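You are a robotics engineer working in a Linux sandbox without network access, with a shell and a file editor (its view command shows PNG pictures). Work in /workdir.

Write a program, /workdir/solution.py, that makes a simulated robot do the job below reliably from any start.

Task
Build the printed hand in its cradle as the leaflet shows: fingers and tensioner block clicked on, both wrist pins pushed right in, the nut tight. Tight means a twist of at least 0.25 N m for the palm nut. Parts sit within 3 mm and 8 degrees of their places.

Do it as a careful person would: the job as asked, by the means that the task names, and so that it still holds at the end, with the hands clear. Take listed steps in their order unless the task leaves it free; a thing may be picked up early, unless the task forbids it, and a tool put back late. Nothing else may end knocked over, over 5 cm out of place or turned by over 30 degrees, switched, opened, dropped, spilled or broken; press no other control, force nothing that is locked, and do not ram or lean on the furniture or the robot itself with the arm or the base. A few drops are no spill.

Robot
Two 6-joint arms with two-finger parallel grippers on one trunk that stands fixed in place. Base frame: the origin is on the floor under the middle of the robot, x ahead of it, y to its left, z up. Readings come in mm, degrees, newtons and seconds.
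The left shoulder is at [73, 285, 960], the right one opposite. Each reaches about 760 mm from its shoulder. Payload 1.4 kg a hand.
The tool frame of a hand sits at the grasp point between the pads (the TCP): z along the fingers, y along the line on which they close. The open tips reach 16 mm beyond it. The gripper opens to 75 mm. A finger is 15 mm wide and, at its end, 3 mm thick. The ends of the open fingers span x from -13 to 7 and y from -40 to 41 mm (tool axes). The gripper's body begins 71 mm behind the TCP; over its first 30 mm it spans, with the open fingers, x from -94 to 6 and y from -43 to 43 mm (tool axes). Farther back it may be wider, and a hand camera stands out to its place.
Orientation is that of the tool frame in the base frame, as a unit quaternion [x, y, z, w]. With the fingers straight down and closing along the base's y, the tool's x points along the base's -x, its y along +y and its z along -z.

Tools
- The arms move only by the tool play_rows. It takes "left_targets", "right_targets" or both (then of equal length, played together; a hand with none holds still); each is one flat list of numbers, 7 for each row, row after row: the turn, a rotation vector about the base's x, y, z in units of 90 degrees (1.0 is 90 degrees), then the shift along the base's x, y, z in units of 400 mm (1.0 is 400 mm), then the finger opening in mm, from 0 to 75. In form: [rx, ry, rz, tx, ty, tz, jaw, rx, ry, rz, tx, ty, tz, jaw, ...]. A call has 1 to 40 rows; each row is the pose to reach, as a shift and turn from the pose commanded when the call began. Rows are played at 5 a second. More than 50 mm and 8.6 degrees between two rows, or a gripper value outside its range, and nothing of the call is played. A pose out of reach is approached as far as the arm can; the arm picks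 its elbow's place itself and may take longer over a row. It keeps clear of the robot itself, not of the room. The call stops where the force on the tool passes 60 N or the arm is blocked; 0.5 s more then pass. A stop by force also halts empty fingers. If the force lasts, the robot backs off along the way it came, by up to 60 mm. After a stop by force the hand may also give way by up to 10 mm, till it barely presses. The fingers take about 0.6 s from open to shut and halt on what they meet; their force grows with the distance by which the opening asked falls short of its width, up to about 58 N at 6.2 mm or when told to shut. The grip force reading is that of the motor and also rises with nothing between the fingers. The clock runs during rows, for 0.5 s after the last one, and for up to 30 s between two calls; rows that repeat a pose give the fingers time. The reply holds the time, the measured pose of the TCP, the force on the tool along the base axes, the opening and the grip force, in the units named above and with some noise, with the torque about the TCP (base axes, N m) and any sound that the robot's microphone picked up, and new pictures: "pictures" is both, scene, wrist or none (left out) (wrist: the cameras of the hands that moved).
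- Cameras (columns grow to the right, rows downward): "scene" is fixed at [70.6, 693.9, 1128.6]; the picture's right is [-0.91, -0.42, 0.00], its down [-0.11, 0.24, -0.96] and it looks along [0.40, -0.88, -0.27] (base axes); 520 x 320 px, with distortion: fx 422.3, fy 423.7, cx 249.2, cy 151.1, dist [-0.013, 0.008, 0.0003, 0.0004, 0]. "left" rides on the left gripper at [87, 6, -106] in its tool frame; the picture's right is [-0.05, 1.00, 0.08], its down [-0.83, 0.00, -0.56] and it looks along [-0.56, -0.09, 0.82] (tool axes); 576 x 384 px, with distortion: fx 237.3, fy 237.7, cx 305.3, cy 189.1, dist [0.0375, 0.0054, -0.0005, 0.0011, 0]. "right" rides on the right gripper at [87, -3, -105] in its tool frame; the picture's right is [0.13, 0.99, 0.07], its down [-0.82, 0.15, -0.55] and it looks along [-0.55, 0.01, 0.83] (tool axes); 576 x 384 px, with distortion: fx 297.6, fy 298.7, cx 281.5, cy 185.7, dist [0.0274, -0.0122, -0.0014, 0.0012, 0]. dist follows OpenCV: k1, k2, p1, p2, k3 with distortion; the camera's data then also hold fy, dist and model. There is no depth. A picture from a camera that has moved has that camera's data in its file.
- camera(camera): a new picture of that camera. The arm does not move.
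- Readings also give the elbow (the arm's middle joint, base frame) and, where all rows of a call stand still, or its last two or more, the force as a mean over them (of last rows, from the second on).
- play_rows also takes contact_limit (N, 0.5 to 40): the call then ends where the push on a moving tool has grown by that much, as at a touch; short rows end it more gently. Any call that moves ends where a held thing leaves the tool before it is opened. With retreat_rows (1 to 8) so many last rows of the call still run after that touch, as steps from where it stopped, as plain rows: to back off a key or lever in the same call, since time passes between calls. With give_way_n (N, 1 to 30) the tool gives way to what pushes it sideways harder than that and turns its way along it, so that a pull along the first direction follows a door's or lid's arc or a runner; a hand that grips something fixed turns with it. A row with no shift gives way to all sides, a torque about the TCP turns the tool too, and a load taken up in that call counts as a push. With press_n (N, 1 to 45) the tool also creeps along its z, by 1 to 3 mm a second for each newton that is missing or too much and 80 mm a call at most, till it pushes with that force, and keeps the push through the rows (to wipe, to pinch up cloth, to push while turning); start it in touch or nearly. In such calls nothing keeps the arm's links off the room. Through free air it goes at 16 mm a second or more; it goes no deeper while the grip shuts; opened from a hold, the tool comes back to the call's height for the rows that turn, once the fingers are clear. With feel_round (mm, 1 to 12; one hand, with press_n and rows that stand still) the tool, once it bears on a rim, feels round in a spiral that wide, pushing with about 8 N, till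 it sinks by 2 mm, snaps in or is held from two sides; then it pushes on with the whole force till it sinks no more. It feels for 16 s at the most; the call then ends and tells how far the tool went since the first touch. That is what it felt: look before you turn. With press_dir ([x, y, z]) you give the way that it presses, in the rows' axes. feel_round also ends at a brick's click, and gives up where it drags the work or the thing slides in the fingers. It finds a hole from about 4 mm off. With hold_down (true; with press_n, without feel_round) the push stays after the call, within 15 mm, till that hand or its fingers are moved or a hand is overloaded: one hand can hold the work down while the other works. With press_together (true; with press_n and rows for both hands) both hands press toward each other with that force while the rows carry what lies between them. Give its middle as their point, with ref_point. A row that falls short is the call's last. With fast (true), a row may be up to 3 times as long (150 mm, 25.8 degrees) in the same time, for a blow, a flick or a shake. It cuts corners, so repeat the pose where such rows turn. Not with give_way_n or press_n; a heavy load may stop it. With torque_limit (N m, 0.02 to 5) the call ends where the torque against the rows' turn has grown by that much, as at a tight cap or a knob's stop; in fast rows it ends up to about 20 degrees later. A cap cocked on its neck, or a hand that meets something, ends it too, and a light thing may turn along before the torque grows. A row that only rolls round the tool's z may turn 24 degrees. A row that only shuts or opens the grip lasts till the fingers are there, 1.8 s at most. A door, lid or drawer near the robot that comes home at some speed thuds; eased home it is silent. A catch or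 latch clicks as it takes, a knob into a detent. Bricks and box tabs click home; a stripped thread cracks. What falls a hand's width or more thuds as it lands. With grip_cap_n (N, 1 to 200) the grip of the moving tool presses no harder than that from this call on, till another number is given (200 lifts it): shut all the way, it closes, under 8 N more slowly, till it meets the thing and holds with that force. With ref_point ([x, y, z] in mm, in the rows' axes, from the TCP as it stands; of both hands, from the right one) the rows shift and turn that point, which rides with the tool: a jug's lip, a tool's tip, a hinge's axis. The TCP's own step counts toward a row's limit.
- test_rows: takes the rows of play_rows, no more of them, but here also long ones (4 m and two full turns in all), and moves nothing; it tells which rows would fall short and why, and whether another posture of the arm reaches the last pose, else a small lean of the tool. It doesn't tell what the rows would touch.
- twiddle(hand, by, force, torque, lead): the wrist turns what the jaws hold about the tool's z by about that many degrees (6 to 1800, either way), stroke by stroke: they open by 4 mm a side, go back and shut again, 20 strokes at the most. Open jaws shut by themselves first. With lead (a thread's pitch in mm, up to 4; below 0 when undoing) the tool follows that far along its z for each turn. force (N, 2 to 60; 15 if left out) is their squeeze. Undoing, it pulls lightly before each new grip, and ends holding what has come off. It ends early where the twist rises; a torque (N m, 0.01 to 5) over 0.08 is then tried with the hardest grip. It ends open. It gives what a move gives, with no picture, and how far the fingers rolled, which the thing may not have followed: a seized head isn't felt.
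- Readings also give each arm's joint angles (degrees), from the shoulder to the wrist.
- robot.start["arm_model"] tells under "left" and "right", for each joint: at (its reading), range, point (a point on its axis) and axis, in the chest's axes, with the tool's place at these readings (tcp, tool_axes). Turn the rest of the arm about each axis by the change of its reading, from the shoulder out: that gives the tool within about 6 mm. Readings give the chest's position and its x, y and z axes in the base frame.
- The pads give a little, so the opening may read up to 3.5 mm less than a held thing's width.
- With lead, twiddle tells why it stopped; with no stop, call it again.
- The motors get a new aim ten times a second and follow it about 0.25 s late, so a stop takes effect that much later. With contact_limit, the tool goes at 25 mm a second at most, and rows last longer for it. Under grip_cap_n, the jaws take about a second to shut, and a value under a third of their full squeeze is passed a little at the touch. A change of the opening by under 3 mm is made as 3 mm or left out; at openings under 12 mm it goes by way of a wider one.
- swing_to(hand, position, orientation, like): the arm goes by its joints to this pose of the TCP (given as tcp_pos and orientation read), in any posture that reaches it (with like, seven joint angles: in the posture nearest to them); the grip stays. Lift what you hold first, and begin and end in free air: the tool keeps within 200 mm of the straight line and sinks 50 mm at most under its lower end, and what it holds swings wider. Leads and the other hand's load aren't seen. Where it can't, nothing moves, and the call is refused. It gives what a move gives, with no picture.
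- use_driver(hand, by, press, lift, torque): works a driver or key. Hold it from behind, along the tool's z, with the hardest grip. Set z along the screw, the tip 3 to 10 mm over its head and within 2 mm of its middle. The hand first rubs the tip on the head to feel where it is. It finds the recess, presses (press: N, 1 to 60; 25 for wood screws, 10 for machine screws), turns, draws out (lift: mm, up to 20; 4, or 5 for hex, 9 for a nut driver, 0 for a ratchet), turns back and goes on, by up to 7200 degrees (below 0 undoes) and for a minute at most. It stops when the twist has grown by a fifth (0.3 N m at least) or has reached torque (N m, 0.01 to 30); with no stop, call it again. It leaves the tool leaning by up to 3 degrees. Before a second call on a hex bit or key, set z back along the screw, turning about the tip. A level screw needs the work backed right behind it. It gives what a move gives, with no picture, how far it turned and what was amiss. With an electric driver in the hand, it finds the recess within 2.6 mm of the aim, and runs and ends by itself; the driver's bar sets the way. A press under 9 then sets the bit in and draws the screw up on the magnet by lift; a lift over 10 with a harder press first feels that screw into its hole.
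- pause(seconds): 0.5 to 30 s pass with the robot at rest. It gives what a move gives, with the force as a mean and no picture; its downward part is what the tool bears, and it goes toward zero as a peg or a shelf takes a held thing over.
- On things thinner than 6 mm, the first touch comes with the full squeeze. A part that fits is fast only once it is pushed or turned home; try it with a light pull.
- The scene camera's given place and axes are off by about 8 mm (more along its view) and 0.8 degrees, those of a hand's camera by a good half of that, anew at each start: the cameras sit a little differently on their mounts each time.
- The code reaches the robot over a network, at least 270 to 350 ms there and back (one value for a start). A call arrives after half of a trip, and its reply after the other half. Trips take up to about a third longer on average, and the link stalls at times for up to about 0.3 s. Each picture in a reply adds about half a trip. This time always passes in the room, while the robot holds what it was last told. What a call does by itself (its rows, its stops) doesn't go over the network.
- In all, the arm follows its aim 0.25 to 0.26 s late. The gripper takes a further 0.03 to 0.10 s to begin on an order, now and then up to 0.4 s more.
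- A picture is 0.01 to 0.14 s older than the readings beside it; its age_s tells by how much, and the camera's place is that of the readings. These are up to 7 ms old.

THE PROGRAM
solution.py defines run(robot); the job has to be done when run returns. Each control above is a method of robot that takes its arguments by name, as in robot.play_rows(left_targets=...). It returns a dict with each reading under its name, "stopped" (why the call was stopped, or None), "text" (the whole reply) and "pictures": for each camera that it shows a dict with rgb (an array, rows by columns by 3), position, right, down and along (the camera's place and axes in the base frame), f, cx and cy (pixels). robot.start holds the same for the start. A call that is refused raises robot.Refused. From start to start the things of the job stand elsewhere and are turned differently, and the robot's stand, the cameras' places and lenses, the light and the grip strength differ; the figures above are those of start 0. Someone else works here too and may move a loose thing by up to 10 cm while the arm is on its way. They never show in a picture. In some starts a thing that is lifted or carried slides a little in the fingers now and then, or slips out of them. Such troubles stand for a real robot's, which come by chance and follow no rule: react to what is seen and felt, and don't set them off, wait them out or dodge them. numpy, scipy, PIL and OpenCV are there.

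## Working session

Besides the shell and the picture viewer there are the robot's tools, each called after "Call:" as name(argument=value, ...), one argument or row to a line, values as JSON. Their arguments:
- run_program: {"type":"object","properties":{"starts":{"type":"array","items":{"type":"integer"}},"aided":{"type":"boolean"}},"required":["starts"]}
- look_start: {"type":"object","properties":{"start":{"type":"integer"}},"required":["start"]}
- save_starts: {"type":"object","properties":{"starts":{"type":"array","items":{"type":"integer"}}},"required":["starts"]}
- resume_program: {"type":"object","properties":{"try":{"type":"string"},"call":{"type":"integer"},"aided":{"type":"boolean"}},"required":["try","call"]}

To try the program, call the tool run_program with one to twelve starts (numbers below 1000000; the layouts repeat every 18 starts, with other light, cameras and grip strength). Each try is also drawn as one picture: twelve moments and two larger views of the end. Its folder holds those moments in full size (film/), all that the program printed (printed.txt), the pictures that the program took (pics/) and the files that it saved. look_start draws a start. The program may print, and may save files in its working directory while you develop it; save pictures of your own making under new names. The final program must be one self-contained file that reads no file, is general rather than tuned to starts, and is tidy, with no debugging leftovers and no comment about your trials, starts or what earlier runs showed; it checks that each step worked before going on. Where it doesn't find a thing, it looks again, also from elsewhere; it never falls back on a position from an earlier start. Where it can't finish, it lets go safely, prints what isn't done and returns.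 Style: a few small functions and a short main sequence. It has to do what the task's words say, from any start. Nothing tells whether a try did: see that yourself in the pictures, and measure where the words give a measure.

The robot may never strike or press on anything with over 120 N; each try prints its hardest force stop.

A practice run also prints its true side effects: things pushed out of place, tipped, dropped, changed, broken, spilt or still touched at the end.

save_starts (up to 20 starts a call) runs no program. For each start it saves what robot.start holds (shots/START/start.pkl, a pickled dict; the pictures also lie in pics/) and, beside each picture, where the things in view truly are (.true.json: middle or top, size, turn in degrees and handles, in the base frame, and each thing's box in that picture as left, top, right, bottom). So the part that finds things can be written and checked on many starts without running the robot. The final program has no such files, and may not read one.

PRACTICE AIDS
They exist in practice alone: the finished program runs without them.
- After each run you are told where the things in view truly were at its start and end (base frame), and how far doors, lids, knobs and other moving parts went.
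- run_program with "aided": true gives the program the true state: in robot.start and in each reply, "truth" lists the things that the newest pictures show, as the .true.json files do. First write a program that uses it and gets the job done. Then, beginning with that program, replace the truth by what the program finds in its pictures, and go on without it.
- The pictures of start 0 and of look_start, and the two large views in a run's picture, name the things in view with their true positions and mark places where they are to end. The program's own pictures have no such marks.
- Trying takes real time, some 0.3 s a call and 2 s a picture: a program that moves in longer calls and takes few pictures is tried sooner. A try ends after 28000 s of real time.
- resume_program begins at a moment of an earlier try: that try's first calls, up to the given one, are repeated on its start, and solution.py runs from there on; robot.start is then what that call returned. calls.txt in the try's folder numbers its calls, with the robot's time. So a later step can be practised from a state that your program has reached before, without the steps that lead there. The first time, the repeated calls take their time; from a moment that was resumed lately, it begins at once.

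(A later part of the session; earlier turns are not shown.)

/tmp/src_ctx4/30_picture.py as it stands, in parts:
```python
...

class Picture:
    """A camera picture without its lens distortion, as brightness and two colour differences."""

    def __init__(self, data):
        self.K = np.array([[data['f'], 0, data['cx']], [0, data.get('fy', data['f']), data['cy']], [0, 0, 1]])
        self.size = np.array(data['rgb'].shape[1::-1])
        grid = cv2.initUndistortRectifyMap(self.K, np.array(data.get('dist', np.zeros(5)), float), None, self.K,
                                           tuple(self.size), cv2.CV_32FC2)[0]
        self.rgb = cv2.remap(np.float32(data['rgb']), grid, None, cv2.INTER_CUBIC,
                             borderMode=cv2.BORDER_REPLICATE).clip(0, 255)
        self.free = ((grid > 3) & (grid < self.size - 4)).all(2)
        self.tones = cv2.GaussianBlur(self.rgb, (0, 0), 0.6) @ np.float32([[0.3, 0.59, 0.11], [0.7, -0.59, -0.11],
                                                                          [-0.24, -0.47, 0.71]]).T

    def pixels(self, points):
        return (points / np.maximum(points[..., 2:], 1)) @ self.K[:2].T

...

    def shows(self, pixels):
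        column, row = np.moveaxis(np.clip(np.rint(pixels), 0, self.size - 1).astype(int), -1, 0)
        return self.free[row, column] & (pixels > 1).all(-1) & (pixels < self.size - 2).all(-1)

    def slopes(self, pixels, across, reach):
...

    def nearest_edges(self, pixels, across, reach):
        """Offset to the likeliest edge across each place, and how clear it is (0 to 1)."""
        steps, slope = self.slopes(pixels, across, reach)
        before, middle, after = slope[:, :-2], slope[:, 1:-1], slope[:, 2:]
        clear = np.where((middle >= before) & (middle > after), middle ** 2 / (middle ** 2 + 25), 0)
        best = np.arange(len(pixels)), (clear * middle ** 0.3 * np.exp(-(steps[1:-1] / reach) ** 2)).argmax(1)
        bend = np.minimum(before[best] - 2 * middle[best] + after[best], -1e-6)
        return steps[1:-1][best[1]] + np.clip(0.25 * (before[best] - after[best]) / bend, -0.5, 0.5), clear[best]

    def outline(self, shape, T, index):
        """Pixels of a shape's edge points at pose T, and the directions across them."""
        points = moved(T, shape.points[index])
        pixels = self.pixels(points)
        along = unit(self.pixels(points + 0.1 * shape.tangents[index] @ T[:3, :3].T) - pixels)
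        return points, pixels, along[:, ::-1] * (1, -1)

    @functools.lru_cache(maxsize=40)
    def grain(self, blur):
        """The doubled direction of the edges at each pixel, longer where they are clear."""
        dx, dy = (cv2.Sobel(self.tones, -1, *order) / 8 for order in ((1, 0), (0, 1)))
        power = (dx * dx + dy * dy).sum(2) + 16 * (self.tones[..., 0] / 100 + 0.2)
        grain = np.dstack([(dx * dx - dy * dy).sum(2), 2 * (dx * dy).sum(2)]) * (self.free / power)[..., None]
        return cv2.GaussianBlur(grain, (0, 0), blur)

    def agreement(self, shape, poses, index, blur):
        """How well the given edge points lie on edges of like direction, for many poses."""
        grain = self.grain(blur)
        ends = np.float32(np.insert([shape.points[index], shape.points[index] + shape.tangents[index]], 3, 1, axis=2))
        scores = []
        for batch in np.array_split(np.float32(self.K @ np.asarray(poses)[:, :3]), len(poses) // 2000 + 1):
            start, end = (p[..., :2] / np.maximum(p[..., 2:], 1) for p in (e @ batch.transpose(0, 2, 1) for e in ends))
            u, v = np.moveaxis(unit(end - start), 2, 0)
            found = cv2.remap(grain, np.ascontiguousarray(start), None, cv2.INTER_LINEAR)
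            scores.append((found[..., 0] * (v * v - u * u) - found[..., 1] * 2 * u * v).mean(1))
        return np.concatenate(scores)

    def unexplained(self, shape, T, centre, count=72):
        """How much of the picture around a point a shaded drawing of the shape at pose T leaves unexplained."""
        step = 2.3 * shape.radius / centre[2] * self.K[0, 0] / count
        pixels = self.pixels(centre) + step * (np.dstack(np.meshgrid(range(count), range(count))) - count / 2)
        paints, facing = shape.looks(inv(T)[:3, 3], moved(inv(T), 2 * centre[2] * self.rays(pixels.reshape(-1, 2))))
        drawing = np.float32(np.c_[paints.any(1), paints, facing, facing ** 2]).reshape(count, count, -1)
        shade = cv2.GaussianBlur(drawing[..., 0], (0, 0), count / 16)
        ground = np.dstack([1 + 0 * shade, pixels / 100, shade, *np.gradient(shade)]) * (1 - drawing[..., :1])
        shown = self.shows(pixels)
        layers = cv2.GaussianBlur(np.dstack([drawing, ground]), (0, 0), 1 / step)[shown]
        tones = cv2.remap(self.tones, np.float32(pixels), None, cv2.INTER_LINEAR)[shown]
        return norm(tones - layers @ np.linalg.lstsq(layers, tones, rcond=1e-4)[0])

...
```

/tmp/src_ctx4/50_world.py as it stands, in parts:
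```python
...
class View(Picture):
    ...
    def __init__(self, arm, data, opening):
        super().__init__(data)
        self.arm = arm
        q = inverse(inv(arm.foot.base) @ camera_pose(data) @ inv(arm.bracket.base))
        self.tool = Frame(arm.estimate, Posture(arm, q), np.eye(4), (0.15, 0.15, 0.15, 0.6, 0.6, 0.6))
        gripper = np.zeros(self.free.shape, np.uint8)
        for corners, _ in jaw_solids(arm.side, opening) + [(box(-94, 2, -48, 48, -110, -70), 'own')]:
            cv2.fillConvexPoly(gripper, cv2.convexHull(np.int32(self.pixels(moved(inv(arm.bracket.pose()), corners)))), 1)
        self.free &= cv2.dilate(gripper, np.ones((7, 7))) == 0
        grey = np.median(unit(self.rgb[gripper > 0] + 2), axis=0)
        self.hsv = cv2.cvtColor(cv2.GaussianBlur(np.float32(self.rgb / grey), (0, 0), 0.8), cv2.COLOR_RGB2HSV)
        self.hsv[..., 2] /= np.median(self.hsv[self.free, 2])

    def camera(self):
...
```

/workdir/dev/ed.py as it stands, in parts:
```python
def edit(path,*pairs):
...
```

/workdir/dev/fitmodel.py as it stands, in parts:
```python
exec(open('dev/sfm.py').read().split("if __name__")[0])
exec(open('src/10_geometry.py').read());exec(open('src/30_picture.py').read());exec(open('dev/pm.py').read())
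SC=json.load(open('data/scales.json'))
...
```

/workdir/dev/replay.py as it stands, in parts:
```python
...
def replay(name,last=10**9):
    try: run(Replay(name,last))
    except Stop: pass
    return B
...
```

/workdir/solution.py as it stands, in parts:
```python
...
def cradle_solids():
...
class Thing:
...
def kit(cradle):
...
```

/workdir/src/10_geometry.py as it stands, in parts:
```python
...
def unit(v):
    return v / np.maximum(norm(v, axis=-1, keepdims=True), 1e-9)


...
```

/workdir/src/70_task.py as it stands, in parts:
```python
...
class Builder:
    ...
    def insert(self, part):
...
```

```bash
cd /workdir && cat src/10_geometry.py src/20_shapes.py; cat dev/harness.py; cat dev/build.sh
```

```text
"""Builds the printed hand in its cradle.

Every part is known as a set of convex solids. The hand cameras find the parts by fitting the
edges of these models, which also calibrates the arms, and guide each part into its place.
Lengths are in mm, angles in degrees, poses are 4 x 4 matrices.
"""
import collections
import contextlib
import functools
import itertools

import cv2
import numpy as np
from numpy.linalg import inv, norm
from scipy import sparse
from scipy.sparse.linalg import spsolve
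from scipy.spatial import ConvexHull
from scipy.spatial.transform import Rotation


# ---------------------------------------------------------------- poses

X, Y, Z = np.eye(3)


def pose(turn=(0, 0, 0), shift=(0, 0, 0)):
    T = np.eye(4)
    T[:3, :3] = cv2.Rodrigues(np.radians(np.array(turn, float)))[0]
    T[:3, 3] = shift
    return T


def at(x=0.0, y=0.0, z=0.0, yaw=0.0):
    return pose((0, 0, yaw), (x, y, z))


def moved(T, points):
    return np.asarray(points) @ T[:3, :3].T + T[:3, 3]


def twist(T):
    """The six numbers (turn, shift) of a pose."""
    return np.r_[np.degrees(cv2.Rodrigues(T[:3, :3])[0].ravel()), T[:3, 3]]


def untwist(x):
    return pose(x[:3], x[3:6])


def near(A, B, shift, turn):
    difference = twist(inv(A) @ B)
    return norm(difference[3:]) < shift and norm(difference[:3]) < turn


def yaw_of(T):
    return np.degrees(np.arctan2(T[1, 0], T[0, 0]))


def unit(v):
    return v / np.maximum(norm(v, axis=-1, keepdims=True), 1e-9)


def ramp(value, zero, one):
    return np.clip((value - zero) / (one - zero), 0, 1)


def shifted(T, *steps):
    """The pose T moved to each point of a grid."""
    shifts = np.array(list(itertools.product(*steps)))
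    poses = np.tile(T, (len(shifts), 1, 1))
    poses[:, :len(steps), 3] += shifts
    return poses


def around(reach, step):
    return np.arange(-round(reach / step), round(reach / step) + 1) * step


# ---------------------------------------------------------------- solids

def prism(outline, low, high, axis=2):
    """Corners of an outline that is drawn out along one axis."""
    outline = np.array(outline, float)
    return np.vstack([np.insert(outline, axis, level, axis=1) for level in (low, high)])


def box(x0, x1, y0, y1, z0, z1):
    return prism([(x0, y0), (x1, y0), (x1, y1), (x0, y1)], z0, z1)


def circle(a, b, radius, corners=16):
    angle = np.arange(corners) * 2 * np.pi / corners
    return np.c_[a + radius * np.cos(angle), b + radius * np.sin(angle)]


def mirrored(outline, axis):
    outline = np.array(outline, float)
    return np.vstack([outline, outline * np.where(np.arange(outline.shape[1]) == axis, -1, 1)])


class Shape:
    """A union of convex solids, each with its corners and paint, and points along its edges."""

    def __init__(self, solids, spacing=1.2):
        self.solids = [corners for corners, _ in solids]
        self.paints = np.array([paint for _, paint in solids])
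        self.corners = np.vstack(self.solids)
        hulls = [ConvexHull(corners) for corners in self.solids]
        planes = [np.unique(hull.equations.round(5), axis=0) for hull in hulls]
        self.planes = np.vstack(planes)
        self.first_plane = np.cumsum([0] + [len(p) for p in planes[:-1]])
        rows, first = [], 0
        for number, hull in enumerate(hulls):
            for face, corner in np.argwhere(hull.neighbors > np.arange(len(hull.neighbors))[:, None]):
                normals = hull.equations[[face, hull.neighbors[face, corner]], :3]
                a, b = np.delete(hull.simplices[face], corner) + first
                length = norm(self.corners[a] - self.corners[b])
                if normals[0] @ normals[1] < 0.995 and length > 0.4:
                    count = max(1, round(length / spacing))
                    rows += [(a, b, number, (i + 0.5) / count, length / count / spacing, *normals.ravel())
                             for i in range(count)]
            first += len(hull.points)
        rows = np.array(rows)
        self._keep(rows)
        self._keep(rows[self._exposed()])
        self.middle = (self.corners.min(0) + self.corners.max(0)) / 2
        self.radius = norm(self.corners - self.middle, axis=1).max()
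        self.skin, self.skin_paints = self._scatter(hulls)

    def _scatter(self, hulls, count=400):
        """Points all over the surface, and their paints."""
        triangles = np.vstack([hull.points[hull.simplices] for hull in hulls])
        paints = np.repeat(self.paints, [len(hull.simplices) for hull in hulls])
        areas = norm(np.cross(triangles[:, 1] - triangles[:, 0], triangles[:, 2] - triangles[:, 0]), axis=1)
        random = np.random.default_rng(0)
        chosen = random.choice(len(areas), count, p=areas / areas.sum())
        points = np.einsum('ni,nij->nj', random.dirichlet([2, 2, 2], count), triangles[chosen])
        outside = (self.depths(points) < 0.2).sum(1) == 1
        return points[outside], paints[chosen][outside]

    def _keep(self, rows):
        self.rows = rows
        a, b = self.corners[rows[:, :2].T.astype(int)]
        self.points, self.tangents = a + (b - a) * rows[:, 3:4], unit(b - a)
        self.owner, self.share = rows[:, 2].astype(int), np.minimum(rows[:, 4], 1)
        self.normals = rows[:, 5:].reshape(-1, 2, 3)

    def _exposed(self):
        """Edges that are neither buried in another solid nor flush with one of the same paint."""
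        alike = self.paints[self.owner][:, None] == self.paints
        alike[np.arange(len(alike)), self.owner] = False
        keep = self.depths(self.points).min(1) > -0.05
        for face, other in (self.normals.transpose(1, 0, 2), self.normals.transpose(1, 0, 2)[::-1]):
            onward = self.points + 0.3 * unit(other - face * (face * other).sum(1, keepdims=True))
            below, above = self.depths(onward - 0.15 * face), self.depths(onward + 0.15 * face)
            keep &= ~(((below < 0) & alike).any(1) & (above.min(1) > 0))
        return keep

    def depths(self, points):
        """About how far each point lies outside each solid."""
        return np.maximum.reduceat(points @ self.planes[:, :3].T + self.planes[:, 3], self.first_plane, axis=1)

    def _crossings(self, eye, points, margin):
        """How far along the lines from eye to the points each plane is passed inwards, and the shape is met."""
        rate = ((points - eye) @ self.planes[:, :3].T).astype(np.float32) + np.float32(1e-9)
        crossing = (margin - self.planes[:, :3] @ eye - self.planes[:, 3]).astype(np.float32) / rate
        inwards = np.where(rate < 0, crossing, 0)
        enter = np.maximum.reduceat(inwards, self.first_plane, axis=1)
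        leave = np.minimum.reduceat(np.where(rate > 0, crossing, 1), self.first_plane, axis=1)
        return inwards, np.where(enter < leave, enter, 1).min(1)

    def hides(self, eye, points, margin=-0.08):
        """Which points lie behind the shape, seen from eye."""
        return self._crossings(eye, points, margin)[1] < 1

    def looks(self, eye, points):
        """What shows on the lines from eye to the points: a column for each paint, and the facing of the part's own."""
        inwards, first = self._crossings(eye, points, 0)
        plane = (inwards == first[:, None]).argmax(1)
        paint = np.where(first < 1, self.paints[np.searchsorted(self.first_plane, plane, 'right') - 1], '')
        return paint[:, None] == np.unique(self.paints), self.planes[plane, :3] * (paint == 'own')[:, None]

    def edges(self, eye, most=5000):
        """Numbers of the edge points that show from eye."""
        facing = np.einsum('nij,nj->ni', self.normals, eye - self.points) > 0
        sharp = (self.normals[:, 0] * self.normals[:, 1]).sum(1) < 0.8
        index = np.flatnonzero((facing[:, 0] != facing[:, 1]) | (sharp & facing[:, 0]))
        index = index[::len(index) // most + 1]
        return index[~self.hides(eye, self.points[index])]


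# ---------------------------------------------------------------- the kit
# All parts of a kit grow or shrink together; these are the measures at scale 1. The hand's frame lies between
# the cradle's pegs, with x towards the fingers and y towards the thumb.

FINGERS = {  # knuckle, length of the link, of the tip, and of the cradle's rest
    'green': (at(67.7, -39.1, 0, -12), 38.0, 35.5, 69.5),
    'yellow': (at(75.0, -13.1, 0, -4), 46.4, 42.3, 84.0),
    'orange': (at(77.1, 13.1, 0, 3), 48.7, 45.8, 89.3),
    'red': (at(71.8, 39.1, 0, 10), 44.1, 42.3, 81.8),
    'purple': (at(22.1, 60.2, 0, 46), 35.7, 33.8, 64.3)}


def finger_section(x, width=8.2, height=18.1):
    k = width / 8.2
    return prism(mirrored([(width, 0), (width, height - 2.4 * k), (4.4 * k, height - 0.4 * k), (0, height)], 0), x, x, 0)


def finger_body(x0, x1):
    return [(np.vstack([finger_section(x0), finger_section(x1)]), 'own')]


def lobe(root, end, height, cut):
    """Outline of a lug with two cut corners."""
    neck = end - cut * np.sign(end - root)
    return [(root, 0), (neck, 0), (end, cut), (end, height - cut), (neck, height), (root, height)]


def fork(x):
    cheeks = [(prism(lobe(x - 8.8, x + 7.3, 13.7, 3.9), 4.1 * side, 8.2 * side, 1), 'own') for side in (1, -1)]
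    return cheeks + [(prism(circle(x, 7.7, 1.8, 12), -4.1, 4.1, 1), 'steel')]


def hook():
    return [(prism([(-7.3, 10), (-7.3, 12.6), (-3.3, 16.6), (9, 16.6), (9, 10)], -3.7, 3.7, 1), 'own'),
            (box(-7.3, -2.7, -3.7, 3.7, 2.3, 10), 'own'), (box(2.7, 9, -3.7, 3.7, 2.3, 10), 'own')]


def dot(x, y, radius, top):
    return prism(circle(x, y, radius), top - 1, top + 0.1), 'dot'


def slab(x, y, height):
    return prism(mirrored(mirrored([(x, y - 2.2), (x - 2.2, y)], 0), 1), 0, height), 'own'


def arch(width, shoulder, top):
    radius = (width ** 2 + (top - shoulder) ** 2) / (2 * (top - shoulder))
    angle = np.linspace(-1, 1, 11) * np.arcsin(width / radius)
    return np.vstack([(-width, 0), np.c_[radius * np.sin(angle), top - radius * (1 - np.cos(angle))], (width, 0)])


def link_solids(length):
    return hook() + finger_body(9, length - 8.8) + fork(length)


def tip_solids(length):
    seam = finger_section(length - 14.6, 8, 17.2)
    cap = np.vstack([seam, finger_section(length - 3.5, 6.8, 14.3), finger_section(length, 4.5, 7.9)])
    return hook() + [(np.vstack([finger_section(9), seam]), 'own'), (cap, 'black')]


def palm_solids():
    solids = [(prism(mirrored([(-12.7, 32.3), (-8.3, 33.54)], 1), 0, 20.7), 'own'),
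              (box(41.4, 54.1, -47.6, 47.6, 0, 20.7), 'own'),
              (prism(mirrored([(-8.3, 28), (41.4, 41.8)], 1), 0, 4.1), 'own'),
              (prism(circle(2.2, 0, 7.4), 4.1, 20.7), 'own'),
              (prism(circle(2.2, 0, 3), 20.7, 37.3), 'steel'), (prism(circle(27.7, 0, 3.1), 4.1, 27), 'steel')]
    for side in (1, -1):
        solids += [(prism(np.array([(-8.3, 28), (-8.3, 33.54), (41.4, 47.6), (41.4, 41.8)]) * (1, side), 0, 20.7), 'own'),
                   (prism(lobe(-16.8, -32.6, 23.7, 4.1) + [(-12.7, 0), (-12.7, 20.7)], 26.3 * side, 32.3 * side, 1), 'own'),
                   dot(0, 22.2 * side, 4.6, 4.1)]
    for colour, (knuckle, *_) in FINGERS.items():
        stub = fork(0) + finger_body(-30 if colour == 'purple' else -24, -8.8) + [dot(-12.3, 0, 3.8, 18.1)]
        solids += [(moved(knuckle, corners), paint) for corners, paint in stub]
    return solids


def cover_solids():
    return [(prism(mirrored([(-11.7, 31.9), (37.3, 45.5), (41.5, 41.3)], 1), 0, 8.4), 'own'),
            dot(2.2, 0, 3.2, 8.4), dot(27.7, 0, 3.2, 8.4)]


def cuff_solids():
    outer, inner = arch(39.9, 25.8, 41.9), arch(35.1, 23.9, 37.1)
    solids = [(prism([*outer[i:i + 2], *inner[i:i + 2]], -46.8, 42.7, 0), 'own') for i in range(len(outer) - 1)]
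    for side in (1, -1):
        solids += [(prism(lobe(42.7, 63, 23.6, 2.5), 33.9 * side, 39.9 * side, 1), 'own'),
                   (prism(circle(54.5, 14.3, 3.5), 33.8 * side, 40 * side, 1), 'dot')]
    return solids + [(box(-20, 20, -14, 14, 41.1, 43.1), 'own'), (box(-12.7, 12.7, -7.3, 7.3, 43.1, 52.6), 'own')]


def cradle_solids():
    return ([(box(-145.5, 135.3, -95.2, 132.5, -19.8, -13.9), 'own'), (box(-104.3, -92.3, 52.2, 124.7, -15, -13.8), 'dot'),
             (box(-132, -1.7, -46.8, 46.8, -13.9, 0), 'rest'), (box(-132, -128, -46.8, 46.8, 0, 4.9), 'rest'),
             (prism(mirrored([(-1.7, 46.8), (66, 55.6)], 1), -13.9, 0), 'rest'),
             (prism(arch(34.3, 22, 36.8), -115.3, -49.8, 0), 'rest')]
            + [(moved(knuckle, box(-28, rest, -9.9, 9.9, -13.9, 0)), 'rest') for knuckle, _, _, rest in FINGERS.values()]
            + [(prism(circle(0, 22.2 * side, 2.7), 0, 8.5), 'steel') for side in (1, -1)])


def jaw_solids(side, opening):
    """The two fingers of a gripper, in its tool frame."""
    sign = 1 if side == 'left' else -1
    tip = [(14.2, -6.4, 0, 2.7), (-12.4, -30.2, 1, 7.45)]
    solids = [box(-45, 5.7, sign * (opening / 2 - 35.1), sign * (opening / 2 + 3), -69.1, -64.3)]
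    for way, root in ((sign, [(-49.5, -61.9, 3, 23), (-69.1, -94, 3, 23)]),
                      (-sign, [(-54.5, -65.7, 3, 25.1), (-62.5, -80, 3, 25.1)])):
        rings = [box(back, 5.7, way * (opening / 2 + inner), way * (opening / 2 + outer), z, z)
                 for z, back, inner, outer in tip + root]
        solids += [np.vstack(pair) for pair in zip(rings, rings[1:])]
    return [(corners, 'own') for corners in solids]




# ================= development harness
import pickle, sys, time, traceback, zlib
np.set_printoptions(suppress=True, precision=1, linewidth=200)
_run = run; ONLY = None
def _f(v, p=1): return '[' + ' '.join('%.*f' % (p, x) for x in v) + ']'
class Logged:
    def __init__(s, robot):
        s.r, s.start, s.Refused, s.n, s.truth = robot, robot.start, robot.Refused, 0, None
        s.f = None if getattr(robot, 'replay', 0) == 1 else open('log.pkl', 'wb'); s.put('start', {}, robot.start)
    def put(s, name, kw, r):
        if s.f: pickle.dump(zlib.compress(pickle.dumps((name, kw, r)), 1), s.f); s.f.flush()
    def __getattr__(s, name):
        def call(**kw):
            r = getattr(s.r, name)(**kw); s.n += 1; s.put(name, kw, r); s.last = r
            if r.get('truth') and r.get('pictures'): s.truth = r['truth']
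            extra = [l for l in r['text'].split('\n') if not l.startswith(('t:', 'left_', 'right_', 'chest', 'left joints', 'right joints', 'picture', 'truth', 'stops so'))] if name != 'camera' else []
            o = {k: v for k, v in kw.items() if 'targets' not in k and k != 'press_dir'}
            if extra:
                h = kw.get('hand') or ('left' if 'left_targets' in kw else 'right')
                print(f'    #{s.n} {name} F={r.get(h + "_ft_force")} w={r.get(h + "_opening")}', ' | '.join(extra)[:300])
            return r
        return call
def _wrap(owner, name, after):
    f = getattr(owner, name) if owner else globals()[name]
    def g(*a, **k):
        out = f(*a, **k); after(out, *a); return out
    setattr(owner, name, g) if owner else globals().__setitem__(name, g)
def _truth(w, p):
    if not LOG.truth or not p.frame: return ''
    m = w.middle(p); t = min(LOG.truth, key=lambda t: norm(np.array(t['centre']) - m) + 30 * (p.name.split()[-1] not in t['name']))
    return f"| true {_f(np.array(t['centre']) - m)} {t['yaw']:.0f} {t.get('tilt')}" if p.name.split()[-1] in t['name'] else ''
def _pose(T): return _f(np.r_[T[:3, 3], yaw_of(T), np.degrees(np.arccos(np.clip(T[2, 2], -1, 1)))], 0)
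def _plan(out, w, arms, p, c):
    g, relay = out
    print(f'#{LOG.n} t={time.process_time():.0f} PLAN {p.name} at', _pose(p.pose()), *([g.arm.side, 'cost %.0f w %.0f' % (g.cost, g.width), 'lean %.0f' % np.degrees(np.arcsin(-(p.pose() @ g.hold)[2, 0])), g.slack if any(g.slack) else ''] if g else ['NONE']), '' if relay is None else f'relay {_pose(relay)}')
_wrap(None, 'plan', _plan)
_wrap(World, 'find', lambda out, w, t, views, *a: len(views) < 18 and print(f'  #{LOG.n} find {t.name} {len(views)}v {t.score:.2f}', _pose(t.pose()) if out else 'NOT FOUND', _truth(w, t)))
def _track(out, w, v, t, *a):
    t.seen = out
    if out:
        a, b = moved(out.pose, t.shape.middle), moved(w.seen_from(v, t.pose()), t.shape.middle)
        t.news = 'e=%.2f c=%.2f lat %.1f ray %.1f rot %.1f' % (out.edges, out.colours, norm(np.cross(a, unit(b))), norm(a) - norm(b), norm(twist(inv(out.pose) @ w.seen_from(v, t.pose()))[:3]))
    else: t.news = 'unseen'
_wrap(World, 'track', _track)
_wrap(Builder, 'confirm', lambda out, b, p: print(f'  #{LOG.n} confirm {out} {p.news}', _truth(b.world, p)))
_wrap(Builder, 'inspect_hold', lambda out, b, p, *a: print(f'  #{LOG.n} hold w={b.arm.opening} {p.news}', _f(twist(p.frame.local() @ b.grasp.hold)), _truth(b.world, p)))
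def _off(b, p): return _f(twist(inv(b.seat(p)) @ p.pose()))
_wrap(Builder, 'lower', lambda out, b, p, *a: print(f'  #{LOG.n} LOWER {p.name}', _off(b, p), 'base', _off(b, p.base) if p.base is not b.cradle else ''))
_wrap(Builder, 'mount', lambda out, b, p, *a: print(f'  #{LOG.n} RESULT {p.name} {p.news}', _off(b, p), _truth(b.world, p)))
_wrap(Builder, 'fasten', lambda out, b, p: print(f'  #{LOG.n} FAST {p.name} {out} t={LOG.last.get("t")} real={time.time() - T0:.0f}'))
_wrap(None, 'plan_bridge', lambda out, w, arms, palm, spot, *a: print(f'  #{LOG.n} BRIDGE', out[0].side, _f(moved(inv(spot), out[2])), _f(out[0].joints(out[1]), 0)))
_wrap(Builder, 'wind', lambda out, b, c, w: print(f'  #{LOG.n} WIND {out} z={b.parts[13].places[0][2, 3]:.1f} w={b.arm.opening} tq={b.arm.torque[2]}'))
_wrap(Arm, 'rub', lambda out, arm, poses, *a: print(f'      rub {len(poses)} {arm.torque[2]} w={arm.opening}', _f(twist(inv(poses[-1]) @ arm.tool()))))
def _press(out, arm, T, force=(0, 0, 0), *a):
    if norm(force) > 4.5: print(f'      #{LOG.n} press {norm(force):.0f}', _f(arm.force, 0), _f(arm.torque, 2), _f(twist(inv(T) @ arm.tool())), arm.sounds.upper())
_wrap(Arm, 'press', _press)
_wrap(Arm, 'grip', lambda out, arm, jaw, *a: jaw == 0 and a != (24,) and print(f'      #{LOG.n} grip {a} w={arm.opening}', LOG.last[arm.side + '_gripper_force'], arm.sounds.upper() if a else ''))
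T0 = time.time()
_add = Builder.add
def _add2(b, p):
    try: return _add(b, p)
    except Exception: traceback.print_exc(file=sys.stdout); b.recover(p)
Builder.add = _add2
_wrap(Builder, 'take_stock', lambda out, b: print('STOCK scale %.3f level %.1f' % (b.world.scale, b.world.level), _pose(b.cradle.pose()), _pose(b.world.things[-1].pose()), ' '.join('%.2f' % p.score if p.frame else 'NO:' + p.name for p in b.parts)))
_wrap(Builder, '__init__', lambda out, b, *a: globals().__setitem__('B', b))
def run(robot):
    global LOG
    LOG = Logged(robot); out = sys.stdout
    if LOG.f: sys.stdout = open('log.txt', 'w', buffering=1)
    try: _run(LOG)
    except Exception: traceback.print_exc(file=sys.stdout)
    finally: sys.stdout = out
#!/bin/bash
cd /workdir; cat src/[0-9]*.py > solution.py
for f in "$@"; do if [ $f = dev ]; then cat dev/harness.py >> solution.py; else cat $f >> solution.py; fi; done
python3 -m py_compile solution.py
```

```bash
cd /workdir && python3 -c "
import numpy, scipy, cv2; print(numpy.__version__, scipy.__version__, cv2.__version__)
try:
    import threadpoolctl; print('tpc')
except Exception as e: print(e)
"; ls dev runs | head -120; df -h . | tail -1; free -m
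```

```text
2.3.5 1.16.1 4.12.0
No module named 'threadpoolctl'
dev:
base0.py
brief.sh
build.sh
calls.py
crops.py
ed.py
fitgrip.py
fitkin.py
fitkin2.py
fitmodel.py
fitparts.py
fk.py
harness.py
hybrid.py
joints.py
ortho.py
params.json
pics.py
plot.py
pm.py
replay.py
sfm.py
sheet.py
stock.py
t_all.py
t_cover.py
t_detect.py
t_plan.py
t_reach.py
x_body.py
x_bridge.py
x_click.py
x_dither.py
x_fric.py
x_leaf.py
x_pin.py
x_survey.py

runs:
002_start0
003_start0
004_start0
004_start7
005_start14
005_start7
006_start0
006_start1
007_start18
007_start19
007_start20
007_start21
007_start22
007_start23
007_start24
007_start25
007_start26
007_start29
007_start30
007_start32
008_start18
008_start19
009_start18
009_start19
010_start18
010_start19
011_start19
012_start18
012_start22
012_start25
013_start18
014_start18
015_start18
015_start25
015_start26
015_start30
016_start25
017_start18
018_start18
019_start18
019_start19
019_start20
019_start21
019_start24
019_start27
019_start28
019_start29
019_start30
019_start31
019_start33
019_start34
/dev/vda        252G  3.6G   78G   5% /
               total        used        free      shared  buff/cache   available
Mem:            3984         373        3418          13         416        3610
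Swap:              0           0           0
```

```bash
cd /workdir && cat dev/stock.py dev/replay.py dev/ed.py dev/t_cover.py dev/brief.sh
```

```text
# offline: rebuild a Builder from data/stock{S}.p (no pictures)
import sys,pickle,json
exec(compile(open('solution.py').read(),'solution.py','exec'))
def load(s):
    global LOG
    L=pickle.load(open(f'runs/007_start{s}/log.pkl','rb'))
    class LOG: start=L[0]; n=0; truth=None
    b=Builder(LOG); w=b.world; D=pickle.load(open(f'data/stock{s}.p','rb'))
    w.estimate.x[:]=D['x'][:len(w.estimate.x)]
    w.things.append(Thing('leaflet','white',[(prism([(0,0),(155,277),(155,0)],-218,218,1)/w.scale,'own')],6))
    for t,T in zip(w.things,D['poses']):
        if T is not None: w.put(t,T,w.table,ON_TABLE)
    return b,w
def why(b,p,only=True):
  w=b.world
  for T in (b.cradle.pose()@w.rescaled(p.places[0]),p.pose()):
    for g in grasps(w,b.arms,p,T):
      if g.mounts or not only:
        P=tool_pose(g,T)
        if g.arm.strain(P)<1e9: print(g.arm.side,round(g.cost,1),g.arm.joints(P).round(),g.arm.strain(P).round(1),round(clearance(w,g.arm,P,g.width+4,p,T),1),round(clearance(w,g.arm,P,g.width+12,p,T),1),twist(g.hold)[3:],g.hold[:3,0].round(2))
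    print()
def built(b,n):
    w=b.world
    for p in b.parts[:n]: w.put(p,b.cradle.pose()@w.rescaled(p.places[0]),b.cradle.frame,IN_PLACE)
def blockers(b,p,n=6,gap=8,slacks=None):
    w=b.world; T=p.pose(); out=[]
    slacks=slacks or [(r,0,y) for r in (-24,-12,0,12,24) for y in (-20,0,20)]
    for g in grasps(w,b.arms,p,T,slacks):
        P=tool_pose(g,T); st=g.arm.strain(P)
        if st<1e9: out.append((clearance(w,g.arm,P,g.width+gap,p,T),st,g,P))
    out.sort(key=lambda o:-o[0]); things=w.things
    for c,st,g,P in out[:n]:
        w.things=[]; who=[('table/trunk',round(clearance(w,g.arm,P,g.width+gap,p,T),1))]
        for t in things:
            w.things=[t]; r=clearance(w,g.arm,P,g.width+gap,p,T)
            if r<min(1,who[0][1]-.06): who.append((t.name,round(r,1)))
        w.things=things
        print('  ',g.arm.side,'w%.0f'%g.width,g.slack,'z',P[:3,2].round(2),'x',P[:3,0].round(2),'st %.0f'%st,g.arm.joints(P).round(),[(a,float(x)) for a,x in who])
# offline replay of a logged run with the current solution.py (dev build). b=replay('008_start18', 38) stops before call 39.
import sys,pickle,json,zlib
exec(compile(open('/workdir/solution.py').read(),'solution.py','exec'))
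class Stop(BaseException): pass
def records(name):
    f=open(f'/workdir/runs/{name}/log.pkl','rb')
    while True:
        try: yield pickle.loads(zlib.decompress(pickle.load(f)))
        except EOFError: return
class Replay:
    replay=1
    class Refused(Exception): pass
    def __init__(s,name,last): s.it=records(name); s.start=next(s.it)[2]; s.n=0; s.last=last
    def __getattr__(s,name):
        def call(**kw):
            s.n+=1
            if s.n>s.last: raise Stop()
            try: nm,k,r=next(s.it)
            except StopIteration: raise Stop()
            if nm!=name: print('DIVERGED at',s.n,name,nm); raise Stop()
            return r
        return call
_init=Builder.__init__
def _init2(b,r): globals()['B']=b; _init(b,r)
Builder.__init__=_init2
def replay(name,last=10**9):
    try: run(Replay(name,last))
    except Stop: pass
    return B
def overlay(w,view,things=None,k=2,crop=None,poses=None):
    im=cv2.resize(view.rgb.astype(np.uint8),None,fx=k,fy=k,interpolation=cv2.INTER_CUBIC)
    for t in things or w.things:
        if t.frame:
            seen=w.seen_from(view,t.pose()); idx,_=w.open_edges(view,t,seen)
            for u,v in (view.pixels(moved(seen,t.shape.points[idx]))+.5)*k-.5: im[min(int(round(v)),im.shape[0]-1),min(int(round(u)),im.shape[1]-1)]=(0,255,255)
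    return im if crop is None else im[crop[1]*k:crop[3]*k,crop[0]*k:crop[2]*k]
def show(ims,cols=2,out='/workdir/v/a.png'):
    ims=list(ims); h=max(i.shape[0] for i in ims); w=max(i.shape[1] for i in ims)
    S=np.zeros((h*((len(ims)+cols-1)//cols),w*min(cols,len(ims)),3),np.uint8)
    for i,im in enumerate(ims): S[i//cols*h:i//cols*h+im.shape[0],i%cols*w:i%cols*w+im.shape[1]]=im
    cv2.imwrite(out,S[...,::-1])
def edit(path,*pairs):
    path='/workdir/'+path; s=open(path).read()
    for old,new in pairs:
        if isinstance(old,tuple):
            a=s.index(old[0]); b=s.index(old[1],a) if old[1] else len(s); s=s[:a]+new+s[b:]
        else:
            assert s.count(old)==1,(path,old,s.count(old)); s=s.replace(old,new)
    open(path,'w').write(s)
exec(open('dev/stock.py').read())
import glob
print(sorted(round(json.load(open(f))['f']) for f in glob.glob('shots/*/pics/000_[lr]*t.json'))[::3])
b,w=load(18); arm=b.arms[1]; L=pickle.load(open('runs/007_start18/log.pkl','rb'))
v=View(arm,L[0]['pictures']['right'],75); sign=-1
cells=np.array([(x,y,750) for x in range(130,770,20) for y in range(-900,41,20) if np.hypot(x-60,y+300)<700 and (x>165 or y<-450)],float)
def P(bearing,distance,height,roll,lean): return at(yaw=sign*bearing)@pose((0,180-lean,0),(distance,0,height-960))@at(yaw=-sign*roll)
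def quality(c):
    C=arm.foot.base@P(*c)@arm.bracket.base; ok=0
    for d in circle(0,0,18,6):
        p=cells+(*d,0); s=moved(inv(C),p); ok=ok+(v.shows(v.pixels(s))&(s[:,2]>0)&~TRUNK.hides(C[:3,3],p,-7))
    return (ok==6)*ramp(norm(cells-C[:3,3],axis=1),520,280)
def safe(c):
    T=arm.foot.base@P(*c); pts=moved(T,gripper_points('right',75))
    return strain(inverse(P(*c)))<4 and TRUNK.depths(pts).min()>20 and (pts[:,0]-0.56*(pts[:,2]-750)).max()<530
C=[c for c in itertools.product(range(-70,91,10),(200,260,320,380,440,500,560),(900,940),(-90,-45,0,45,90),(-15,0,15,30)) if safe(c)]
Q=np.array([quality(c) for c in C]); print(len(C))
def score(rows): 
    s=np.sort(np.array(rows+[0*rows[0]]),axis=0); return s[-1],s[-2]
def report(rows):
    a,c=score(rows); print('best: mean %.2f  <.3: %.2f <.6: %.2f; second mean %.2f <.3: %.2f'%(a.mean(),(a<.3).mean(),(a<.6).mean(),c.mean(),(c<.3).mean()))
first=[quality(c) for c in SURVEY]; report(first)
def value(a,c,Q): A=np.maximum(a,Q); B=np.maximum(c,np.minimum(a,Q)); return (np.sqrt(A)+0.5*np.sqrt(B)).mean(1)
def choose(base,n):
    sel=[]
    for it in range(4*n):
        if len(sel)==n: sel.pop(0)
        sel.append(value(*score(base+[Q[i] for i in sel]+[0*Q[0]]),Q).argmax())
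    print(sorted(C[i] for i in sel)); report([Q[i] for i in sel]); report(base+[Q[i] for i in sel]); return [Q[i] for i in sel]
choose([0.7*f for f in first],8)
f2=choose([],9); choose([0.7*f for f in f2],8)
#!/bin/bash
# one line per part
grep -E "PLAN|TROUBLE|RESULT|heard|twiddle|stopped|out of reach|LOWER|Error|find" runs/$1/log.txt | awk '/PLAN/{p=$4" "$5; if(p==l) {printf " +"; next}; l=p; printf "\n%s %s:",$1,p; next} {sub(/LOWER [a-z ]+/,"L"); sub(/RESULT [a-z ]+=/,"R e="); sub(/ base.*/,""); sub(/play_rows /,""); sub(/c=.*rot [0-9.]+/,""); sub(/\| true.*/,""); gsub(/ +/," "); printf "%s;",$0}' | cut -c1-${2:-600}; echo
```

```bash
cd /workdir && cp -r src /tmp/src_ctx5 && cat > dev/t_prof.py <<'E'
exec(open('dev/replay.py').read())
import cProfile,pstats,resource
t=time.time(); c=time.process_time()
if len(sys.argv)>2:
    pr=cProfile.Profile(); pr.runcall(replay,sys.argv[1],40); pstats.Stats(pr).sort_stats('tottime').print_stats(22)
else: replay(sys.argv[1],40)
print('wall %.0f cpu %.0f rss %.0f'%(time.time()-t,time.process_time()-c,resource.getrusage(0).ru_maxrss/1e3))
E
OMP_NUM_THREADS=1 OPENBLAS_NUM_THREADS=1 python3 dev/t_prof.py 019_start18 p | cut -c1-170
```

```text
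STOCK scale 0.980 level 744.3 [462 -269 763 7 0] [685 -209 745 2 0] 0.53 0.39 0.46 0.41 0.35 0.39 0.44 0.48 0.42 0.37 0.31 0.51 0.73 0.57 0.64 0.46 0.44 0.51
#38 t=77 PLAN palm at [279 -87 744 14 0] right cost 4 w 14 lean 0  
         22866572 function calls (22758975 primitive calls) in 72.576 seconds

   Ordered by: internal time
   List reduced from 518 to 22 due to restriction <22>

   ncalls  tottime  percall  cumtime  percall filename:lineno(function)
   319206   12.161    0.000   12.161    0.000 {method 'reduce' of 'numpy.ufunc' objects}
    61242    7.217    0.000   10.197    0.000 solution.py:370(<genexpr>)
    68075    6.862    0.000    6.862    0.000 {remap}
    55469    3.256    0.000    3.256    0.000 {method 'reduceat' of 'numpy.ufunc' objects}
   524004    2.820    0.000    2.820    0.000 {Rodrigues}
     2372    2.357    0.001    2.357    0.001 {GaussianBlur}
    27611    2.339    0.000    6.167    0.000 solution.py:163(_crossings)
    19606    2.193    0.000   25.980    0.001 solution.py:364(agreement)
    41184    1.599    0.000    8.299    0.000 solution.py:59(unit)
    15584    1.465    0.000    8.293    0.001 solution.py:331(slopes)
    62336    1.327    0.000    5.667    0.000 solution.py:336(<genexpr>)
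    15584    1.126    0.000    9.660    0.001 solution.py:340(nearest_edges)
   498869    1.121    0.000    4.804    0.000 solution.py:26(pose)
    90951    1.042    0.000    1.054    0.000 solution.py:37(moved)
    23438    1.025    0.000    3.770    0.000 solution.py:327(shows)
     1948    0.914    0.000   14.883    0.008 solution.py:389(fit)
    39166    0.794    0.000    0.794    0.000 solution.py:321(pixels)
   266516    0.779    0.000    3.501    0.000 solution.py:681(local)


wall 76 cpu 77 rss 398
```

```bash
cd /workdir && python3 - <<'E'
exec(open('dev/ed.py').read())
edit('src/30_picture.py',
(("        self.rgb = cv2.remap","    def pixels"),
'''        rgb = cv2.remap(np.float32(data['rgb']), grid, None, cv2.INTER_CUBIC, borderMode=cv2.BORDER_REPLICATE).clip(0, 255)
        self.rgb, self.tones = np.uint8(rgb.round()), cv2.transform(cv2.GaussianBlur(rgb, (0, 0), 0.6), TONES)
        self.free, self.grains = ((grid > 3) & (grid < self.size - 4)).all(2), {}

'''),
("class Picture:","TONES = np.array([[0.3, 0.59, 0.11], [0.7, -0.59, -0.11], [-0.24, -0.47, 0.71]])\n\n\nclass Picture:"),
("        return (points / np.maximum(points[..., 2:], 1)) @ self.K[:2].T","        return points[..., :2] / np.maximum(points[..., 2:], 1) * np.diag(self.K)[:2] + self.K[:2, 2]"),
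(("    def shows","    def nearest_edges"),
'''    def read(self, layer, pixels):
        nearest = np.clip(np.rint(pixels), 0, self.size - 1).astype(int)
        return layer[nearest[..., 1], nearest[..., 0]]

    def shows(self, pixels):
        return self.read(self.free, pixels)

    def slopes(self, pixels, across, reach):
        """Edge strength at half-pixel steps across the given places."""
        steps = np.arange(-2 * reach - 2, 2 * reach + 3) / 2
        lines = pixels @ [[1], [1j]] + across @ [[1], [1j]] * (steps + np.reshape([-1.2j, 0, 1.2j], (3, 1, 1)))
        profile = sum(cv2.remap(self.tones, np.float32(line.real), np.float32(line.imag), cv2.INTER_CUBIC,
                                borderMode=cv2.BORDER_REPLICATE) for line in lines) / 3
        change = (profile[:, 2:] - profile[:, :-2]) ** 2 @ np.ones(3, np.float32)
        return steps[1:-1], np.sqrt(change / (profile[:, 1:-1, 0] / 100 + 0.2))

'''),
("((grid > 3) & (grid < self.size - 4)).all(2), {}","np.pad(((grid > 3) & (grid < self.size - 4)).all(2)[2:-2, 2:-2], 2), {}"),
(("    @functools.lru_cache","    def unexplained"),
'''    def grain(self, blur):
        """The doubled direction of the edges at each pixel, up to 10000 long where they are clear."""
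        if blur not in self.grains:
            dx, dy = (cv2.Sobel(self.tones, -1, *order) / 8 for order in ((1, 0), (0, 1)))
            xx, yy, xy = (product @ np.ones(3, np.float32) for product in (dx * dx, dy * dy, dx * dy))
            gain = 10000 * self.free / (xx + yy + 16 * (self.tones[..., 0] / 100 + 0.2))
            self.grains[blur] = np.int16(cv2.GaussianBlur(np.dstack([(xx - yy) * gain, 2 * xy * gain]), (0, 0), blur))
        return self.grains[blur]

    def agreement(self, shape, poses, index, blur):
        """How well the given edge points lie on edges of like direction, for many poses."""
        points, tangents, scores = shape.points[index].T, shape.tangents[index].T, []
        ends = np.float32(np.insert([[points], [points + tangents]], 3, 1, axis=2))
        for batch in np.array_split(np.float32(self.K @ np.asarray(poses)[:, :3]), len(poses) // 200 + 1):
            seen = batch @ ends
            column, row = np.moveaxis(seen[:, :, :2], 2, 0) / np.maximum(seen[:, :, 2], 1)
            u, v = column[1] - column[0], row[1] - row[0]
            found = cv2.remap(self.grain(blur), column[0], row[0], cv2.INTER_LINEAR)
            scores.append(((found[..., 0] * (v * v - u * u) - found[..., 1] * (2 * u * v)) / (u * u + v * v + 1e-9)).mean(1))
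        return np.concatenate(scores) / 10000

'''))
edit('src/50_world.py',
("unit(self.rgb[gripper > 0] + 2)","unit(self.rgb[gripper > 0] + 2.0)"),
('''        self.hsv = cv2.cvtColor(cv2.GaussianBlur(np.float32(self.rgb / grey), (0, 0), 0.8), cv2.COLOR_RGB2HSV)
        self.hsv[..., 2] /= np.median(self.hsv[self.free, 2])
''','''        hsv = cv2.cvtColor(cv2.GaussianBlur(np.float32(self.rgb / grey), (0, 0), 0.8), cv2.COLOR_RGB2HSV)
        self.hsv = np.float16(hsv / (1, 1, np.median(hsv[self.free, 2])))
'''),
('''        column, row = np.moveaxis(np.clip(np.rint(pixels), 0, self.size - 1).astype(int), -1, 0)
        hue, saturation, value = np.moveaxis(self.hsv[row, column], -1, 0)
''','''        hue, saturation, value = np.moveaxis(np.float32(self.read(self.hsv, pixels)), -1, 0)
'''))
E
dev/build.sh dev; OMP_NUM_THREADS=1 OPENBLAS_NUM_THREADS=1 python3 dev/t_prof.py 019_start18 p | cut -c1-150;  python3 dev/t_prof.py 019_start18 | tail -1
```

```text
STOCK scale 0.980 level 744.3 [462 -269 763 7 0] [685 -209 745 2 0] 0.53 0.39 0.46 0.41 0.35 0.39 0.44 0.49 0.42 0.37 0.31 0.51 0.73 0.57 0.64 0.45 0.
#38 t=46 PLAN palm at [279 -87 744 14 0] right cost 4 w 14 lean 0  
         22636942 function calls (22529268 primitive calls) in 45.261 seconds

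   Ordered by: internal time
   List reduced from 536 to 22 due to restriction <22>

   ncalls  tottime  percall  cumtime  percall filename:lineno(function)
    76047    5.987    0.000    5.987    0.000 {remap}
    19646    3.405    0.000    7.352    0.000 solution.py:369(agreement)
    55573    2.672    0.000    2.672    0.000 {method 'reduceat' of 'numpy.ufunc' objects}
   524549    2.368    0.000    2.368    0.000 {Rodrigues}
     2312    1.980    0.001    1.980    0.001 {GaussianBlur}
    27663    1.910    0.000    5.054    0.000 solution.py:163(_crossings)
   244099    1.856    0.000    1.856    0.000 {method 'reduce' of 'numpy.ufunc' objects}
    15608    1.230    0.000    5.390    0.000 solution.py:335(slopes)
    39224    1.050    0.000    1.189    0.000 solution.py:322(pixels)
   499389    0.948    0.000    4.040    0.000 solution.py:26(pose)
    15608    0.939    0.000    6.529    0.000 solution.py:344(nearest_edges)
    91027    0.867    0.000    0.877    0.000 solution.py:37(moved)
     1951    0.746    0.000   10.665    0.005 solution.py:394(fit)
    27888    0.730    0.000    1.318    0.000 solution.py:328(read)
   266748    0.646    0.000    2.942    0.000 solution.py:686(local)
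   921239    0.621    0.000    0.621    0.000 {built-in method numpy.array}
    19679    0.548    0.000    3.574    0.000 solution.py:183(edges)


wall 45 cpu 45 rss 321
wall 40 cpu 73 rss 323
```

```bash
cd /workdir && for i in 1 2 3 4; do python3 dev/t_prof.py 019_start18 | tail -1 & done; wait; python3 - <<'E'
import resource
def r(s): print(s, resource.getrusage(0).ru_maxrss//1000)
import numpy; r('np')
import cv2; r('cv')
exec(open('/workdir/solution.py').read()); r('all')
c=Thing('cradle', 'grey', cradle_solids(), 2.5); r('cradle'); k=kit(c); r('kit')
E
```

```text
wall 204 cpu 102 rss 321
wall 205 cpu 102 rss 322
wall 207 cpu 104 rss 321
wall 208 cpu 105 rss 322
np 28
cv 43
all 94
cradle 101
kit 138
```

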